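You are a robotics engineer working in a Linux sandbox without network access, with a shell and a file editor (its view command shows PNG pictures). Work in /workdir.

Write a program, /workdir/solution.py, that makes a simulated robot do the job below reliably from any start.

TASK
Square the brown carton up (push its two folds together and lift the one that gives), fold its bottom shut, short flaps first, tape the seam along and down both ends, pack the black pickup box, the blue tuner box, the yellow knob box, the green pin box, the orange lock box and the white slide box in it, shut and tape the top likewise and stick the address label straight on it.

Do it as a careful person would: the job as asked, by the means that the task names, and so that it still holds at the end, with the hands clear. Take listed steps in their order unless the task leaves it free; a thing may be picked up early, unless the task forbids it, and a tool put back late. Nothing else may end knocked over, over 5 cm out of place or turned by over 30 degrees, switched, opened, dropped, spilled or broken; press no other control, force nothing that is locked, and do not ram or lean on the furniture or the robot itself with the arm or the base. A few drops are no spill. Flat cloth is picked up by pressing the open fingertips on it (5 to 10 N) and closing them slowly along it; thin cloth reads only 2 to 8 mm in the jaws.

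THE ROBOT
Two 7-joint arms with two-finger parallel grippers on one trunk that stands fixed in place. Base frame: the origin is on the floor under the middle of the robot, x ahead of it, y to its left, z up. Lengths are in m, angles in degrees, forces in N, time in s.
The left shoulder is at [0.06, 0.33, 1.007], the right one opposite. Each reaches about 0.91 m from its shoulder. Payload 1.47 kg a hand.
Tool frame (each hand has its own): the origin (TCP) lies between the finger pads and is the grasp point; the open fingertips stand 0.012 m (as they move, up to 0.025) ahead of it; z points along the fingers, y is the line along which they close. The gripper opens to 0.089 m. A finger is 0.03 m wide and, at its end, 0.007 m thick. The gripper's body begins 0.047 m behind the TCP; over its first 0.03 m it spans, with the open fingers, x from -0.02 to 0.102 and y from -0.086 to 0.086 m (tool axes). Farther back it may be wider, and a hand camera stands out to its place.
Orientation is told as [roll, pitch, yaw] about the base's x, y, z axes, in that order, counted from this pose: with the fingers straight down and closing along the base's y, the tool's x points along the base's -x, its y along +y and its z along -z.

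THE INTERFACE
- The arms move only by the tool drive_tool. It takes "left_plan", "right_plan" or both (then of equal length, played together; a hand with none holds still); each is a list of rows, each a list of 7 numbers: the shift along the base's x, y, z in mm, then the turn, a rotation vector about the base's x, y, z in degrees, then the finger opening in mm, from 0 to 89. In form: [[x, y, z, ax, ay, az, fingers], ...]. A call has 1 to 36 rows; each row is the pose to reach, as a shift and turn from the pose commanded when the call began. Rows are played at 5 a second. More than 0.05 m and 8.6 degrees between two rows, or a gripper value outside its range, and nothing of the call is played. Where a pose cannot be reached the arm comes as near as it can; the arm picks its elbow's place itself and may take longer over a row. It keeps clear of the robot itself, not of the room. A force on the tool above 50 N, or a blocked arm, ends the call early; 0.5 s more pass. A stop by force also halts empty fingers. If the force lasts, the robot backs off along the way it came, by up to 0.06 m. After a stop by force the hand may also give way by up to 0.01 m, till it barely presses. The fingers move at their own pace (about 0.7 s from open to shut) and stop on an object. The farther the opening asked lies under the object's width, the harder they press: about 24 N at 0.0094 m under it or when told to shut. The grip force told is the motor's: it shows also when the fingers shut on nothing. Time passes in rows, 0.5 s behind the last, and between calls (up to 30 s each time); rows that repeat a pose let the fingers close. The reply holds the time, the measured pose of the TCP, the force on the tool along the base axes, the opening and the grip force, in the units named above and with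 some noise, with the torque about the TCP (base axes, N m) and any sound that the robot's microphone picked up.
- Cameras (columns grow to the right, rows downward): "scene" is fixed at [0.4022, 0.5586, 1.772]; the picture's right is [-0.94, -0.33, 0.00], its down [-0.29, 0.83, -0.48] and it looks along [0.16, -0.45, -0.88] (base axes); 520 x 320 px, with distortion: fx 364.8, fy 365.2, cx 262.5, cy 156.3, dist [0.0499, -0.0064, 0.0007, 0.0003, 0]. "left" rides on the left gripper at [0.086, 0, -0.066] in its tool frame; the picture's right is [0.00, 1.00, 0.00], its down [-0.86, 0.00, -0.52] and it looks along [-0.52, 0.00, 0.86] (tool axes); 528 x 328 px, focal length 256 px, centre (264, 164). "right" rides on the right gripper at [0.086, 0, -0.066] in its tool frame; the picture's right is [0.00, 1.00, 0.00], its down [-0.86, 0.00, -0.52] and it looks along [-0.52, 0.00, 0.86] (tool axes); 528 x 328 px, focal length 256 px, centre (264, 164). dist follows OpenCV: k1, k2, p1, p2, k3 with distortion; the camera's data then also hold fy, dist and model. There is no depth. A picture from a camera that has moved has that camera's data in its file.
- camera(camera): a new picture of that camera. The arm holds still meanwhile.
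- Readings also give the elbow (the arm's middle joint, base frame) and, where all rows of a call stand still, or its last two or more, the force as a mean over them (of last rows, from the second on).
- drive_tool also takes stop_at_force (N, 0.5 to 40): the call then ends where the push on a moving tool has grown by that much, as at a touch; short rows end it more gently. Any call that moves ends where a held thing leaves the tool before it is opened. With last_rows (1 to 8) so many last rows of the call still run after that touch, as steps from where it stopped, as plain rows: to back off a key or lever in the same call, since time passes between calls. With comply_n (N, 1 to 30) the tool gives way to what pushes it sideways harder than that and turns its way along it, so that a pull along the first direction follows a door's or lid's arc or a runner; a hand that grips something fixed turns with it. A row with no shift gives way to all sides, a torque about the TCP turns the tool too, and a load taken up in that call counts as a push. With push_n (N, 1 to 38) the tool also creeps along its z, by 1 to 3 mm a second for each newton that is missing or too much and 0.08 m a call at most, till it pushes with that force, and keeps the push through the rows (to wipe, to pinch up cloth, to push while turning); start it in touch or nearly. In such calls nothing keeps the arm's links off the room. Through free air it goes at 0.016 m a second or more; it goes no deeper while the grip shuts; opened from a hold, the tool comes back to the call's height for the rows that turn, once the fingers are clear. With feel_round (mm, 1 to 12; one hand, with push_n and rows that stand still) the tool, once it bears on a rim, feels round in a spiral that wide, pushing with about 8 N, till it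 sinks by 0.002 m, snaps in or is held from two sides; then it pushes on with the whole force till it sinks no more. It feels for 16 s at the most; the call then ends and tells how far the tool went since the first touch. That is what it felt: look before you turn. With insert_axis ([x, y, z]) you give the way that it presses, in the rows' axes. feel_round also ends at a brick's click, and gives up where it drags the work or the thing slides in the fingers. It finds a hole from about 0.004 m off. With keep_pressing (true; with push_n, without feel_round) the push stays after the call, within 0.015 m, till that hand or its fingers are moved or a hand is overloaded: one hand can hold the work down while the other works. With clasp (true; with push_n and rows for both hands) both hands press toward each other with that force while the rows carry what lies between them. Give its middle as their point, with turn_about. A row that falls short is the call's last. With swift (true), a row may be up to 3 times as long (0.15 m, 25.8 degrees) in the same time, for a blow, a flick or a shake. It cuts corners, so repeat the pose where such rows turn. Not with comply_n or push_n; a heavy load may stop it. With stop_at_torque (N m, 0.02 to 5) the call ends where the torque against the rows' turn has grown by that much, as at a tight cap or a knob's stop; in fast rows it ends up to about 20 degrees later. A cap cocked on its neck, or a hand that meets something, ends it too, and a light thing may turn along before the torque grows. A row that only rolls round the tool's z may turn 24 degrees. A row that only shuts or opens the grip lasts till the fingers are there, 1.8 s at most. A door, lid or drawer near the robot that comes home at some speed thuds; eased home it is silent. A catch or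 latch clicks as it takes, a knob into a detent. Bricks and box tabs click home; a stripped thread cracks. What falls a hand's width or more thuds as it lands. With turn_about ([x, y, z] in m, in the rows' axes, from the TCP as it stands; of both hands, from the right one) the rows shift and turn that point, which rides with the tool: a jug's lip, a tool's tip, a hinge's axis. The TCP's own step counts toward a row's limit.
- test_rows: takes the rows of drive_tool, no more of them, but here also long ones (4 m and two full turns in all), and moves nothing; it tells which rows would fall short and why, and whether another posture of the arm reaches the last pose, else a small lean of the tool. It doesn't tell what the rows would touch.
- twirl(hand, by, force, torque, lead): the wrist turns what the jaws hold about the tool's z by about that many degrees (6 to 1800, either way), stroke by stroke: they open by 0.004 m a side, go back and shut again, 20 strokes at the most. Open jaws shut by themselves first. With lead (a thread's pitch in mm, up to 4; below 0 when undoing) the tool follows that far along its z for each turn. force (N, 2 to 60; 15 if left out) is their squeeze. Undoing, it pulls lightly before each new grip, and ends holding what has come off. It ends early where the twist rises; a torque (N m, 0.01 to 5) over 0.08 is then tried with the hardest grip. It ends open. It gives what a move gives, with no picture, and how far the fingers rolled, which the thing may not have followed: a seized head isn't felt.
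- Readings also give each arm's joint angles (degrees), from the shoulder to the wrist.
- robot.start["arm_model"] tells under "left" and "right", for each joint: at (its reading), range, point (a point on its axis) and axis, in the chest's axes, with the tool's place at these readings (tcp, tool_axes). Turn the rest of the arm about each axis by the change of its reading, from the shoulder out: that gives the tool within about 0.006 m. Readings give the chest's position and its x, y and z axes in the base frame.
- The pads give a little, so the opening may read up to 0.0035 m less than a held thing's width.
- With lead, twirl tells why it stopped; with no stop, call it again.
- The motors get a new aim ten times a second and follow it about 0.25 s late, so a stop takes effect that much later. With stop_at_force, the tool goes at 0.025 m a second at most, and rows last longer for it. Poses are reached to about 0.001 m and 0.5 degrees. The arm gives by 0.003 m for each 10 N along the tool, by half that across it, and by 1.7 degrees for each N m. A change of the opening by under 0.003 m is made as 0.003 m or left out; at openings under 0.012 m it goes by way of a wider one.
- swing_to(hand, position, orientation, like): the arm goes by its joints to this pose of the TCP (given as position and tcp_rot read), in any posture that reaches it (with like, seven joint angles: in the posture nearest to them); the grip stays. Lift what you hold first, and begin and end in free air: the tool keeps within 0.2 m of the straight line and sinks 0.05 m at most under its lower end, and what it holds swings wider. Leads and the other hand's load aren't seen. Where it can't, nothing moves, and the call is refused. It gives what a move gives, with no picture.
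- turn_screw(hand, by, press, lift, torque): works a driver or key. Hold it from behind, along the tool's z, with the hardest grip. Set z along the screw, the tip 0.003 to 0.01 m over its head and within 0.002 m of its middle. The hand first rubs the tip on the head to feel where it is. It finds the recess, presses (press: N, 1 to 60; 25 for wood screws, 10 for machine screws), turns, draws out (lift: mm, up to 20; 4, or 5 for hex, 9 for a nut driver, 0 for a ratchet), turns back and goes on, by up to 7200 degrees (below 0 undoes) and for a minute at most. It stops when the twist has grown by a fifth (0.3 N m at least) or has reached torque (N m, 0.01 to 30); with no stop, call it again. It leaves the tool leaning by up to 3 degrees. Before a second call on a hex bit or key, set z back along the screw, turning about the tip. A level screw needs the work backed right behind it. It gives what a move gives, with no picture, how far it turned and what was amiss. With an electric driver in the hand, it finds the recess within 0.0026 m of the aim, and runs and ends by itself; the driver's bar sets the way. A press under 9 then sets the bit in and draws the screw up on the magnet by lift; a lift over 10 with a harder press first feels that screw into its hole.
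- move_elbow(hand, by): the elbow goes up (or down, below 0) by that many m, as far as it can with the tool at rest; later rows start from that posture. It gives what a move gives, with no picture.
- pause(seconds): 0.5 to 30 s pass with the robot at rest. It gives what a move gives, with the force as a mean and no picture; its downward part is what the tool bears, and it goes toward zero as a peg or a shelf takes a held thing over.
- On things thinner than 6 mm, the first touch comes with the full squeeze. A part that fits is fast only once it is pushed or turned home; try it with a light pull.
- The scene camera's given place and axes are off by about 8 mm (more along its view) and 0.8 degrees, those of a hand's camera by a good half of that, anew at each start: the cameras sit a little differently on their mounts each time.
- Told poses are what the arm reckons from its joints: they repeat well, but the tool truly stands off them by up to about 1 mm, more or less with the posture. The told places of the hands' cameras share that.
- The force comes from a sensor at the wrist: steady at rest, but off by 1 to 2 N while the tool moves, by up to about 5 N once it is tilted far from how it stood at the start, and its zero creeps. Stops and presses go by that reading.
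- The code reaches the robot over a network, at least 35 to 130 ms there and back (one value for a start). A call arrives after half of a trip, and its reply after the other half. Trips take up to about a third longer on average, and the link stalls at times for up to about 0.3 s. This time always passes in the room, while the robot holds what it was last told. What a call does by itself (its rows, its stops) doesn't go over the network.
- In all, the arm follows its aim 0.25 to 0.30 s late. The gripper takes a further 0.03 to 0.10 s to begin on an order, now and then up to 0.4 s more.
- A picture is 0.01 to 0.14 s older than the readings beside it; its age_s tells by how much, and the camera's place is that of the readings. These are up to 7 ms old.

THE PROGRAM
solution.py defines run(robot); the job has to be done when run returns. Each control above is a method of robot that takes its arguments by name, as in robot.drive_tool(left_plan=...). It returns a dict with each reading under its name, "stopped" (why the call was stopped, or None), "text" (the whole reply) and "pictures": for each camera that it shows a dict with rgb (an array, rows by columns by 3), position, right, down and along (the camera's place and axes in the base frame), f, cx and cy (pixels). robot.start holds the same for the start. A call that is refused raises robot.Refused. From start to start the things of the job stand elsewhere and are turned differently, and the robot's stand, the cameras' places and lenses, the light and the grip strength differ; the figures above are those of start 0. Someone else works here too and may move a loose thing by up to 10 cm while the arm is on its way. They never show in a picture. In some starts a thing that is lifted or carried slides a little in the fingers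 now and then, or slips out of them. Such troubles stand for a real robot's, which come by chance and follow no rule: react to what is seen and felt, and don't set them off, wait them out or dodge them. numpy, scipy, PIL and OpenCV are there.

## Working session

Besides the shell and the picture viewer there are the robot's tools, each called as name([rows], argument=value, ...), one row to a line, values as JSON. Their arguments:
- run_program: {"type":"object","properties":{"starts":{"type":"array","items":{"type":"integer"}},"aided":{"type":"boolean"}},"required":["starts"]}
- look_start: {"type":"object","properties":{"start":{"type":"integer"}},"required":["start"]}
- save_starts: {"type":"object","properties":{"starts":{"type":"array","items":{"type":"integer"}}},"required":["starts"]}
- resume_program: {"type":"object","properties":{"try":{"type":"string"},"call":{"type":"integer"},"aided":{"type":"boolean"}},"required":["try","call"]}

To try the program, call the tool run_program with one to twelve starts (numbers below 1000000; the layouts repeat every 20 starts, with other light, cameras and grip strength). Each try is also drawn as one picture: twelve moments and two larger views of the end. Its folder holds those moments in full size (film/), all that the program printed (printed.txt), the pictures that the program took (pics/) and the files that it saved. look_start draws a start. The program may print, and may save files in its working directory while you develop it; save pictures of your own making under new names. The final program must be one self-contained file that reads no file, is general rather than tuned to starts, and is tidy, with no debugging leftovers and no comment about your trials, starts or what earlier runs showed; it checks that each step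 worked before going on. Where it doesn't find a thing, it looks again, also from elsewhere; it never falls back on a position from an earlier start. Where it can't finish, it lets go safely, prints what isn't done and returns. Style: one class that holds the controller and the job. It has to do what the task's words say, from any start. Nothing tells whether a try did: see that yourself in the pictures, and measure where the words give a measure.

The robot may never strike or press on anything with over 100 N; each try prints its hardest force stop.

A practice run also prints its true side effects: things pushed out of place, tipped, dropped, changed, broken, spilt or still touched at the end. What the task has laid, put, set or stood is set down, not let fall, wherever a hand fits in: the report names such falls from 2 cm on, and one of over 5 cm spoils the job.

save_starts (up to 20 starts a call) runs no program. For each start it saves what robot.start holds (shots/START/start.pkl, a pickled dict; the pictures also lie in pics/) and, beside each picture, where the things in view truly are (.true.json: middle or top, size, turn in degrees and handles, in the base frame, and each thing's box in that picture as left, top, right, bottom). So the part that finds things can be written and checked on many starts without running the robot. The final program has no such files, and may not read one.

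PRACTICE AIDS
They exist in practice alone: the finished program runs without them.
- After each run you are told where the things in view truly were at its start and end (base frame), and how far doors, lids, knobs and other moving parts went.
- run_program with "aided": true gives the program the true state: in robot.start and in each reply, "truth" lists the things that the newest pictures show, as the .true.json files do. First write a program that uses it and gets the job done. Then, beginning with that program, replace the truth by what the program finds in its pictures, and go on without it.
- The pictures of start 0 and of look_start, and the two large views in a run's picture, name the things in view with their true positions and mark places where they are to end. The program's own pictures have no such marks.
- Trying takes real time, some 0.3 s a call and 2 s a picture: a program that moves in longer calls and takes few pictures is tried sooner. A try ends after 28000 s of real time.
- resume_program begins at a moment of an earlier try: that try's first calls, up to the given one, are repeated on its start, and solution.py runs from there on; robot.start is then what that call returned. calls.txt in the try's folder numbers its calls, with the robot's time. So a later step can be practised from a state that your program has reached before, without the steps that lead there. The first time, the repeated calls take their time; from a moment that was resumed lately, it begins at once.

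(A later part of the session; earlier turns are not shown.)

run_program(starts=[0,20,11,31,19,3], aided=true)

```text
start 0: the program ran to its end; ended at 101 s after 71 calls; force stops 0; side effects: sh label is still touched; picture: runs/082_start0/film.png
truly, at the start (base frame, m): brown carton middle [0.517, -0.08, 0.852], turned -62.0 degrees; black pickup box middle [0.469, 0.255, 0.866], turned -174.0 degrees; brown carton inside top [0.482, -0.099, 0.923], turned -62.0 degrees; blue tuner box middle [0.467, 0.383, 0.865], turned -179.0 degrees; yellow knob box middle [0.62, 0.334, 0.863], turned 26.0 degrees; green pin box middle [0.602, 0.229, 0.861], turned -17.0 degrees; orange lock box middle [0.621, 0.158, 0.863], turned -105.0 degrees; white slide box middle [0.532, 0.122, 0.865], turned 39.0 degrees; address label middle [0.72, 0.039, 0.932], turned -90.0 degrees; brown carton left bottom flap middle [0.432, -0.086, 0.858], turned to 0.0 degrees (shut 90.0, open 0.0); brown carton front bottom flap middle [0.445, -0.119, 0.852], turned to 0.0 degrees (shut 90.0, open 0.0); brown carton left wall middle [0.5, -0.049, 0.858], turned to 2.0 degrees (shut 90.0, open 0.0); brown carton back bottom flap middle [0.511, -0.242, 0.861], turned to 0.0 degrees (shut 90.0, open 0.0); brown carton left top flap middle [0.568, -0.013, 0.858], turned to 0.0 degrees (shut 90.0, open 0.0); brown carton back wall middle [0.583, -0.204, 0.861], turned to 178.0 degrees (shut 90.0, open 0.0); brown carton front top flap middle [0.588, -0.042, 0.852], turned to 0.0 degrees (shut 90.0, open 0.0)
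truly, at the end (base frame, m): brown carton middle [0.517, -0.08, 0.852], turned -62.0 degrees; black pickup box middle [0.469, 0.255, 0.866], turned -174.0 degrees; brown carton inside top [0.482, -0.099, 0.923], turned -62.0 degrees; blue tuner box middle [0.467, 0.383, 0.865], turned -179.0 degrees; yellow knob box middle [0.62, 0.334, 0.863], turned 26.0 degrees; green pin box middle [0.602, 0.229, 0.861], turned -17.0 degrees; orange lock box middle [0.621, 0.158, 0.863], turned -105.0 degrees; white slide box middle [0.532, 0.122, 0.865], turned 39.0 degrees; address label middle [0.706, 0.038, 0.937], turned -90.0 degrees; label feeder middle [0.773, 0.039, 0.893], turned -90.0 degrees; brown carton left top flap middle [0.568, -0.013, 0.858], turned to 0.0 degrees (shut 90.0, open 0.0); brown carton front top flap middle [0.588, -0.042, 0.852], turned to 0.0 degrees (shut 90.0, open 0.0); brown carton left wall middle [0.5, -0.049, 0.858], turned to 2.0 degrees (shut 90.0, open 0.0); brown carton back top flap middle [0.654, -0.165, 0.861], turned to 0.0 degrees (shut 90.0, open 0.0); brown carton left bottom flap middle [0.432, -0.086, 0.858], turned to 0.0 degrees (shut 90.0, open 0.0); brown carton front bottom flap middle [0.445, -0.119, 0.852], turned to 0.0 degrees (shut 90.0, open 0.0)
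truly, parts that move: brown carton left bottom flap turns from 90 (shut) to 0 (open) degrees: 0 at the start, 0 to 0 on the way, 0 at the end; brown carton front bottom flap turns from 90 (shut) to 0 (open) degrees: 0 at the start, 0 to 0 on the way, 0 at the end; brown carton left wall turns from 90 (shut) to 0 (open) degrees: 2 at the start, 2 to 2 on the way, 2 at the end; brown carton back bottom flap turns from 90 (shut) to 0 (open) degrees: 0 at the start, 0 to 0 on the way, 0 at the end; brown carton left top flap turns from 90 (shut) to 0 (open) degrees: 0 at the start, 0 to 0 on the way, 0 at the end; brown carton back wall turns from 90 (shut) to 0 (open) degrees: 178 at the start, 178 to 178 on the way, 178 at the end; brown carton front top flap turns from 90 (shut) to 0 (open) degrees: 0 at the start, 0 to 0 on the way, 0 at the end; brown carton back top flap turns from 90 (shut) to 0 (open) degrees: 0 at the start, 0 to 0 on the way, 0 at the end
4 [-2.   0.8  7.6] 0.3 ([0.72, 0.039, 0.931], 0)
8 [-3.6  1.5 11.9] 0.3 ([0.72, 0.039, 0.931], 0)
12 [-6.9  3.1 16.4] 0.3 ([0.72, 0.039, 0.931], 0)
16 [-9.5  4.  19.8] 0.3 ([0.72, 0.039, 0.931], 0)
20 [-11.4   4.8  24.4] 0.3 ([0.72, 0.039, 0.931], 0)
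24 [-13.3   5.9  29.3] 0.3 ([0.72, 0.039, 0.931], 0)
2.7 16.2 5 z-1 | -5.2 19.7 0 z6 | 4.8 18.2 5 z-4 | 5.2 16.0 15 z-3 | 1.7 18.9 15 z-3 | 5.4 18.2 0 z-2 | -3.4 16.1 0 z5 | -4.5 18.6 0 z4 | -3.2 20.0 5 z5 | 4.6 18.6 15 z0 | FREE ([0.706, 0.038, 0.937], 15, [0.931, 0.944])

start 20: the program ran to its end; ended at 139 s after 88 calls; force stops 0; side effects: sh label is still touched; picture: runs/082_start20/film.png
truly, at the start (base frame, m): brown carton middle [0.517, -0.08, 0.852], turned -62.0 degrees; black pickup box middle [0.469, 0.255, 0.866], turned -174.0 degrees; brown carton inside top [0.482, -0.099, 0.923], turned -62.0 degrees; blue tuner box middle [0.467, 0.383, 0.865], turned -179.0 degrees; yellow knob box middle [0.62, 0.334, 0.863], turned 26.0 degrees; green pin box middle [0.602, 0.229, 0.861], turned -17.0 degrees; orange lock box middle [0.621, 0.158, 0.863], turned -105.0 degrees; white slide box middle [0.532, 0.122, 0.865], turned 39.0 degrees; address label middle [0.72, 0.039, 0.932], turned -90.0 degrees; brown carton left bottom flap middle [0.432, -0.086, 0.858], turned to 0.0 degrees (shut 90.0, open 0.0); brown carton front bottom flap middle [0.445, -0.119, 0.852], turned to 0.0 degrees (shut 90.0, open 0.0); brown carton left wall middle [0.5, -0.049, 0.858], turned to 2.0 degrees (shut 90.0, open 0.0); brown carton left top flap middle [0.568, -0.013, 0.858], turned to 0.0 degrees (shut 90.0, open 0.0); brown carton back bottom flap middle [0.511, -0.242, 0.861], turned to 0.0 degrees (shut 90.0, open 0.0); brown carton front top flap middle [0.588, -0.042, 0.852], turned to 0.0 degrees (shut 90.0, open 0.0); brown carton back wall middle [0.583, -0.204, 0.861], turned to 178.0 degrees (shut 90.0, open 0.0)
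truly, at the end (base frame, m): brown carton middle [0.517, -0.08, 0.852], turned -62.0 degrees; black pickup box middle [0.469, 0.255, 0.866], turned -174.0 degrees; brown carton inside top [0.482, -0.099, 0.923], turned -62.0 degrees; blue tuner box middle [0.467, 0.383, 0.865], turned -179.0 degrees; yellow knob box middle [0.62, 0.334, 0.863], turned 26.0 degrees; green pin box middle [0.602, 0.229, 0.861], turned -17.0 degrees; orange lock box middle [0.621, 0.158, 0.863], turned -105.0 degrees; white slide box middle [0.532, 0.122, 0.865], turned 39.0 degrees; address label middle [0.715, 0.039, 0.937], turned -90.0 degrees; label feeder middle [0.772, 0.039, 0.893], turned -90.0 degrees; brown carton left top flap middle [0.568, -0.013, 0.858], turned to 0.0 degrees (shut 90.0, open 0.0); brown carton front top flap middle [0.588, -0.042, 0.852], turned to 0.0 degrees (shut 90.0, open 0.0); brown carton left wall middle [0.5, -0.049, 0.858], turned to 2.0 degrees (shut 90.0, open 0.0); brown carton back top flap middle [0.654, -0.165, 0.861], turned to 0.0 degrees (shut 90.0, open 0.0); brown carton back wall middle [0.583, -0.204, 0.861], turned to 178.0 degrees (shut 90.0, open 0.0); brown carton left bottom flap middle [0.432, -0.086, 0.858], turned to 0.0 degrees (shut 90.0, open 0.0)
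truly, parts that move: brown carton left bottom flap turns from 90 (shut) to 0 (open) degrees: 0 at the start, 0 to 0 on the way, 0 at the end; brown carton front bottom flap turns from 90 (shut) to 0 (open) degrees: 0 at the start, 0 to 0 on the way, 0 at the end; brown carton left wall turns from 90 (shut) to 0 (open) degrees: 2 at the start, 2 to 2 on the way, 2 at the end; brown carton left top flap turns from 90 (shut) to 0 (open) degrees: 0 at the start, 0 to 0 on the way, 0 at the end; brown carton back bottom flap turns from 90 (shut) to 0 (open) degrees: 0 at the start, 0 to 0 on the way, 0 at the end; brown carton front top flap turns from 90 (shut) to 0 (open) degrees: 0 at the start, 0 to 0 on the way, 0 at the end; brown carton back wall turns from 90 (shut) to 0 (open) degrees: 178 at the start, 178 to 178 on the way, 178 at the end; brown carton back top flap turns from 90 (shut) to 0 (open) degrees: 0 at the start, 0 to 0 on the way, 0 at the end
3.6 16.5 0 z-3 | -3.3 16.3 5 z4 | -5.9 18.8 0 z7 | 4.4 17.1 5 z-4 | 1.8 16.2 0 z-0 | 5.2 16.0 15 z-3 | 1.9 17.9 0 z-2 | -4.0 16.5 5 z5 | 4.3 17.9 15 z-3 | 5.6 16.3 0 z-2 | -3.2 17.0 0 z4 | -4.6 18.8 5 z6 | 2.3 19.0 15 z-0 | 3.9 16.9 0 z-2 | -2.0 17.7 15 z3 | 4.6 16.4 5 z-5 | 2.8 17.8 15 z0 | FREE ([0.715, 0.039, 0.937], 4, [0.934, 0.94])

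start 11: the program ran to its end; ended at 63 s after 37 calls; force stops 0; side effects: sh label is still touched; picture: runs/082_start11/film.png
truly, at the start (base frame, m): brown carton middle [0.609, -0.307, 0.852], turned -73.0 degrees; black pickup box middle [0.533, -0.079, 0.866], turned -76.0 degrees; brown carton inside top [0.571, -0.319, 0.923], turned -73.0 degrees; blue tuner box middle [0.53, 0.041, 0.865], turned 27.0 degrees; yellow knob box middle [0.653, -0.102, 0.863], turned 97.0 degrees; green pin box middle [0.556, 0.146, 0.861], turned -28.0 degrees; orange lock box middle [0.642, 0.131, 0.863], turned -10.0 degrees; white slide box middle [0.684, 0.014, 0.865], turned -92.0 degrees; address label middle [0.77, -0.161, 0.932], turned -90.0 degrees; brown carton left bottom flap middle [0.524, -0.297, 0.858], turned to 0.0 degrees (shut 90.0, open 0.0); brown carton front bottom flap middle [0.531, -0.332, 0.852], turned to 0.0 degrees (shut 90.0, open 0.0); brown carton left wall middle [0.598, -0.274, 0.858], turned to 2.0 degrees (shut 90.0, open 0.0)
truly, at the end (base frame, m): black pickup box middle [0.533, -0.079, 0.866], turned -76.0 degrees; brown carton inside top [0.571, -0.319, 0.923], turned -73.0 degrees; blue tuner box middle [0.53, 0.041, 0.865], turned 27.0 degrees; yellow knob box middle [0.653, -0.102, 0.863], turned 97.0 degrees; green pin box middle [0.556, 0.146, 0.861], turned -28.0 degrees; orange lock box middle [0.642, 0.131, 0.863], turned -10.0 degrees; white slide box middle [0.684, 0.014, 0.865], turned -92.0 degrees; address label middle [0.767, -0.16, 0.937], turned -90.0 degrees; label feeder middle [0.823, -0.161, 0.893], turned -90.0 degrees; brown carton left top flap middle [0.672, -0.251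, 0.858], turned to 0.0 degrees (shut 90.0, open 0.0); brown carton front top flap middle [0.686, -0.283, 0.852], turned to 0.0 degrees (shut 90.0, open 0.0); brown carton left wall middle [0.598, -0.274, 0.858], turned to 2.0 degrees (shut 90.0, open 0.0); brown carton left bottom flap middle [0.524, -0.297, 0.858], turned to 0.0 degrees (shut 90.0, open 0.0); brown carton back top flap middle [0.728, -0.417, 0.861], turned to 0.0 degrees (shut 90.0, open 0.0); brown carton front bottom flap middle [0.531, -0.332, 0.852], turned to 0.0 degrees (shut 90.0, open 0.0); brown carton back wall middle [0.65, -0.441, 0.861], turned to 178.0 degrees (shut 90.0, open 0.0)
truly, parts that move: brown carton left bottom flap turns from 90 (shut) to 0 (open) degrees: 0 at the start, 0 to 0 on the way, 0 at the end; brown carton front bottom flap turns from 90 (shut) to 0 (open) degrees: 0 at the start, 0 to 0 on the way, 0 at the end; brown carton left wall turns from 90 (shut) to 0 (open) degrees: 2 at the start, 2 to 2 on the way, 2 at the end; brown carton left top flap turns from 90 (shut) to 0 (open) degrees: 0 at the start, 0 to 0 on the way, 0 at the end; brown carton front top flap turns from 90 (shut) to 0 (open) degrees: 0 at the start, 0 to 0 on the way, 0 at the end; brown carton back top flap turns from 90 (shut) to 0 (open) degrees: 0 at the start, 0 to 0 on the way, 0 at the end; brown carton back wall turns from 90 (shut) to 0 (open) degrees: 178 at the start, 178 to 178 on the way, 178 at the end
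-3.7 18.4 0 z4 | 2.2 19.7 0 z0 | 2.1 19.8 0 z0 | 3.2 18.0 5 z-3 | 2.7 16.6 5 z-4 | 4.5 18.0 15 z0 | FREE ([0.767, -0.16, 0.937], 2, [0.933, 0.941])

start 31: the program ran to its end; ended at 56 s after 35 calls; force stops 0; side effects: sh label is still touched; picture: runs/082_start31/film.png
truly, at the start (base frame, m): brown carton middle [0.608, -0.308, 0.852], turned -73.0 degrees; black pickup box middle [0.533, -0.079, 0.866], turned -76.0 degrees; brown carton inside top [0.571, -0.319, 0.923], turned -73.0 degrees; blue tuner box middle [0.53, 0.041, 0.865], turned 27.0 degrees; yellow knob box middle [0.653, -0.102, 0.863], turned 97.0 degrees; green pin box middle [0.556, 0.145, 0.861], turned -28.0 degrees; orange lock box middle [0.642, 0.131, 0.863], turned -10.0 degrees; white slide box middle [0.684, 0.014, 0.865], turned -92.0 degrees; address label middle [0.77, -0.161, 0.932], turned -90.0 degrees; brown carton left bottom flap middle [0.524, -0.297, 0.858], turned to 0.0 degrees (shut 90.0, open 0.0); brown carton front bottom flap middle [0.531, -0.332, 0.852], turned to 0.0 degrees (shut 90.0, open 0.0); brown carton left wall middle [0.598, -0.274, 0.858], turned to 2.0 degrees (shut 90.0, open 0.0)
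truly, at the end (base frame, m): brown carton middle [0.608, -0.308, 0.852], turned -73.0 degrees; black pickup box middle [0.533, -0.079, 0.866], turned -76.0 degrees; brown carton inside top [0.571, -0.319, 0.923], turned -73.0 degrees; blue tuner box middle [0.53, 0.041, 0.865], turned 27.0 degrees; yellow knob box middle [0.653, -0.102, 0.863], turned 97.0 degrees; green pin box middle [0.556, 0.145, 0.861], turned -28.0 degrees; orange lock box middle [0.642, 0.131, 0.863], turned -10.0 degrees; white slide box middle [0.684, 0.014, 0.865], turned -92.0 degrees; address label middle [0.765, -0.161, 0.933], turned -90.0 degrees; label feeder middle [0.823, -0.161, 0.893], turned -90.0 degrees; brown carton left top flap middle [0.672, -0.251, 0.858], turned to 0.0 degrees (shut 90.0, open 0.0); brown carton front top flap middle [0.686, -0.283, 0.852], turned to 0.0 degrees (shut 90.0, open 0.0); brown carton left wall middle [0.598, -0.274, 0.858], turned to 2.0 degrees (shut 90.0, open 0.0); brown carton left bottom flap middle [0.524, -0.297, 0.858], turned to 0.0 degrees (shut 90.0, open 0.0); brown carton back top flap middle [0.728, -0.417, 0.861], turned to 0.0 degrees (shut 90.0, open 0.0); brown carton front bottom flap middle [0.531, -0.332, 0.852], turned to 0.0 degrees (shut 90.0, open 0.0)
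truly, parts that move: brown carton left bottom flap turns from 90 (shut) to 0 (open) degrees: 0 at the start, 0 to 0 on the way, 0 at the end; brown carton front bottom flap turns from 90 (shut) to 0 (open) degrees: 0 at the start, 0 to 0 on the way, 0 at the end; brown carton left wall turns from 90 (shut) to 0 (open) degrees: 2 at the start, 2 to 2 on the way, 2 at the end; brown carton left top flap turns from 90 (shut) to 0 (open) degrees: 0 at the start, 0 to 0 on the way, 0 at the end; brown carton front top flap turns from 90 (shut) to 0 (open) degrees: 0 at the start, 0 to 0 on the way, 0 at the end; brown carton back top flap turns from 90 (shut) to 0 (open) degrees: 0 at the start, 0 to 0 on the way, 0 at the end
1.8 18.7 15 z-1 | -4.5 16.2 5 z5 | -2.3 19.9 0 z3 | 4.2 19.9 0 z-2 | -2.4 17.7 15 z2 | 2.8 17.2 0 z0 | FREE ([0.765, -0.161, 0.933], 3, [0.931, 0.934])

start 19: the program ran to its end; ended at 181 s after 115 calls; force stops 0; side effects: sh label is still touched; picture: runs/082_start19/film.png
truly, at the start (base frame, m): brown carton middle [0.432, -0.105, 0.852], turned -68.0 degrees; black pickup box middle [0.367, 0.112, 0.866], turned -23.0 degrees; brown carton inside top [0.395, -0.12, 0.923], turned -68.0 degrees; blue tuner box middle [0.398, 0.319, 0.865], turned 33.0 degrees; yellow knob box middle [0.52, 0.08, 0.863], turned 166.0 degrees; green pin box middle [0.374, 0.201, 0.861], turned -113.0 degrees; orange lock box middle [0.527, 0.291, 0.863], turned -166.0 degrees; white slide box middle [0.542, 0.162, 0.865], turned -52.0 degrees; address label middle [0.62, -0.011, 0.932], turned -90.0 degrees; brown carton left bottom flap middle [0.347, -0.102, 0.858], turned to 0.0 degrees (shut 90.0, open 0.0); brown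 carton front bottom flap middle [0.356, -0.136, 0.852], turned to 0.0 degrees (shut 90.0, open 0.0); brown carton left wall middle [0.419, -0.073, 0.858], turned to 2.0 degrees (shut 90.0, open 0.0); brown carton back bottom flap middle [0.409, -0.265, 0.861], turned to 0.0 degrees (shut 90.0, open 0.0); brown carton back wall middle [0.484, -0.235, 0.861], turned to 178.0 degrees (shut 90.0, open 0.0); brown carton left top flap middle [0.49, -0.043, 0.858], turned to 0.0 degrees (shut 90.0, open 0.0); brown carton front top flap middle [0.507, -0.075, 0.852], turned to 0.0 degrees (shut 90.0, open 0.0)
truly, at the end (base frame, m): brown carton middle [0.432, -0.105, 0.852], turned -68.0 degrees; black pickup box middle [0.367, 0.112, 0.866], turned -23.0 degrees; brown carton inside top [0.395, -0.12, 0.923], turned -68.0 degrees; blue tuner box middle [0.398, 0.319, 0.865], turned 33.0 degrees; yellow knob box middle [0.52, 0.08, 0.863], turned 166.0 degrees; green pin box middle [0.374, 0.201, 0.861], turned -113.0 degrees; orange lock box middle [0.527, 0.291, 0.863], turned -166.0 degrees; white slide box middle [0.542, 0.162, 0.865], turned -52.0 degrees; address label middle [0.615, -0.01, 0.939], turned -90.0 degrees; label feeder middle [0.672, -0.011, 0.893], turned -91.0 degrees; brown carton left top flap middle [0.49, -0.043, 0.858], turned to 0.0 degrees (shut 90.0, open 0.0); brown carton front top flap middle [0.507, -0.075, 0.852], turned to 0.0 degrees (shut 90.0, open 0.0); brown carton left wall middle [0.419, -0.073, 0.858], turned to 2.0 degrees (shut 90.0, open 0.0); brown carton back top flap middle [0.56, -0.204, 0.861], turned to 0.0 degrees (shut 90.0, open 0.0); brown carton left bottom flap middle [0.347, -0.102, 0.858], turned to 0.0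 degrees (shut 90.0, open 0.0); brown carton front bottom flap middle [0.356, -0.136, 0.852], turned to 0.0 degrees (shut 90.0, open 0.0)
truly, parts that move: brown carton left bottom flap turns from 90 (shut) to 0 (open) degrees: 0 at the start, 0 to 0 on the way, 0 at the end; brown carton front bottom flap turns from 90 (shut) to 0 (open) degrees: 0 at the start, 0 to 0 on the way, 0 at the end; brown carton left wall turns from 90 (shut) to 0 (open) degrees: 2 at the start, 2 to 2 on the way, 2 at the end; brown carton back bottom flap turns from 90 (shut) to 0 (open) degrees: 0 at the start, 0 to 0 on the way, 0 at the end; brown carton back wall turns from 90 (shut) to 0 (open) degrees: 178 at the start, 178 to 178 on the way, 178 at the end; brown carton left top flap turns from 90 (shut) to 0 (open) degrees: 0 at the start, 0 to 0 on the way, 0 at the end; brown carton front top flap turns from 90 (shut) to 0 (open) degrees: 0 at the start, 0 to 0 on the way, 0 at the end; brown carton back top flap turns from 90 (shut) to 0 (open) degrees: 0 at the start, 0 to 0 on the way, 0 at the end
5.7 17.1 5 z-6 | 2.9 18.9 0 z-3 | 3.9 17.2 15 z-3 | 5.7 17.7 15 z-4 | 4.3 18.9 5 z-5 | 3.4 17.8 5 z-5 | 5.6 16.2 5 z-5 | 4.9 17.8 0 z-2 | 3.9 17.8 15 z-4 | -3.2 18.6 15 z4 | 2.0 16.7 5 z0 | 3.9 18.7 15 z-4 | -5.3 19.4 5 z5 | -2.1 19.3 5 z2 | 4.0 18.0 5 z-5 | 3.8 16.4 0 z-4 | 5.2 16.6 0 z-5 | 3.5 18.0 15 z-3 | 2.3 16.3 5 z-3 | -2.0 16.3 5 z3 | 4.2 19.8 0 z-0 | -1.6 18.3 5 z3 | -4.6 16.5 5 z5 | -5.7 16.9 15 z7 | 4.2 19.4 15 z-0 | FREE ([0.615, -0.01, 0.939], 2, [0.936, 0.942])

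start 3: the program ran to its end; ended at 138 s after 95 calls; force stops 0; side effects: sh label is still touched; picture: runs/082_start3/film.png
truly, at the start (base frame, m): brown carton middle [0.573, -0.103, 0.852], turned -73.0 degrees; black pickup box middle [0.506, 0.133, 0.866], turned -26.0 degrees; brown carton inside top [0.535, -0.115, 0.923], turned -73.0 degrees; blue tuner box middle [0.513, 0.279, 0.865], turned -96.0 degrees; yellow knob box middle [0.618, 0.22, 0.863], turned -74.0 degrees; green pin box middle [0.674, 0.35, 0.861], turned -4.0 degrees; orange lock box middle [0.674, 0.124, 0.863], turned -60.0 degrees; white slide box middle [0.59, 0.092, 0.865], turned -104.0 degrees; address label middle [0.77, 0.039, 0.932], turned -90.0 degrees; brown carton left bottom flap middle [0.488, -0.092, 0.858], turned to 0.0 degrees (shut 90.0, open 0.0); brown carton front bottom flap middle [0.495, -0.127, 0.852], turned to 0.0 degrees (shut 90.0, open 0.0); brown carton left wall middle [0.563, -0.07, 0.858], turned to 2.0 degrees (shut 90.0, open 0.0); brown carton back bottom flap middle [0.535, -0.261, 0.861], turned to 0.0 degrees (shut 90.0, open 0.0); brown carton left top flap middle [0.637, -0.047, 0.858], turned to 0.0 degrees (shut 90.0, open 0.0); brown carton back wall middle [0.613, -0.237, 0.861], turned to 178.0 degrees (shut 90.0, open 0.0); brown carton front top flap middle [0.651, -0.08, 0.852], turned to 0.0 degrees (shut 90.0, open 0.0)
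truly, at the end (base frame, m): brown carton middle [0.573, -0.103, 0.852], turned -73.0 degrees; black pickup box middle [0.506, 0.133, 0.866], turned -26.0 degrees; brown carton inside top [0.535, -0.115, 0.923], turned -73.0 degrees; blue tuner box middle [0.513, 0.279, 0.865], turned -96.0 degrees; yellow knob box middle [0.618, 0.22, 0.863], turned -74.0 degrees; green pin box middle [0.674, 0.35, 0.861], turned -4.0 degrees; orange lock box middle [0.674, 0.124, 0.863], turned -60.0 degrees; white slide box middle [0.59, 0.092, 0.865], turned -104.0 degrees; address label middle [0.766, 0.039, 0.937], turned -90.0 degrees; label feeder middle [0.822, 0.039, 0.893], turned -90.0 degrees; brown carton left top flap middle [0.637, -0.047, 0.858], turned to 0.0 degrees (shut 90.0, open 0.0); brown carton front top flap middle [0.651, -0.08, 0.852], turned to 0.0 degrees (shut 90.0, open 0.0); brown carton left wall middle [0.563, -0.07, 0.858], turned to 2.0 degrees (shut 90.0, open 0.0); brown carton back top flap middle [0.691, -0.213, 0.861], turned to 0.0 degrees (shut 90.0, open 0.0); brown carton left bottom flap middle [0.488, -0.092, 0.858], turned to 0.0 degrees (shut 90.0, open 0.0); brown carton front bottom flap middle [0.495, -0.127, 0.852], turned to 0.0 degrees (shut 90.0, open 0.0)
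truly, parts that move: brown carton left bottom flap turns from 90 (shut) to 0 (open) degrees: 0 at the start, 0 to 0 on the way, 0 at the end; brown carton front bottom flap turns from 90 (shut) to 0 (open) degrees: 0 at the start, 0 to 0 on the way, 0 at the end; brown carton left wall turns from 90 (shut) to 0 (open) degrees: 2 at the start, 2 to 2 on the way, 2 at the end; brown carton back bottom flap turns from 90 (shut) to 0 (open) degrees: 0 at the start, 0 to 0 on the way, 0 at the end; brown carton left top flap turns from 90 (shut) to 0 (open) degrees: 0 at the start, 0 to 0 on the way, 0 at the end; brown carton back wall turns from 90 (shut) to 0 (open) degrees: 178 at the start, 178 to 178 on the way, 178 at the end; brown carton front top flap turns from 90 (shut) to 0 (open) degrees: 0 at the start, 0 to 0 on the way, 0 at the end; brown carton back top flap turns from 90 (shut) to 0 (open) degrees: 0 at the start, 0 to 0 on the way, 0 at the end
2.6 19.2 0 z-0 | 1.9 17.7 5 z-0 | 2.2 18.9 5 z0 | -3.3 18.1 0 z4 | 4.1 19.0 5 z-4 | 2.8 18.6 15 z0 | 2.8 16.0 15 z-1 | -2.8 17.3 15 z3 | -4.1 17.9 15 z4 | -1.6 18.8 15 z3 | 1.9 18.6 5 z-0 | 2.4 18.5 15 z0 | -4.8 18.9 0 z4 | 5.2 18.6 0 z-1 | -5.2 17.7 15 z5 | 5.5 16.4 15 z-3 | 3.3 17.9 15 z0 | FREE ([0.766, 0.039, 0.937], 6, [0.934, 0.94])
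```

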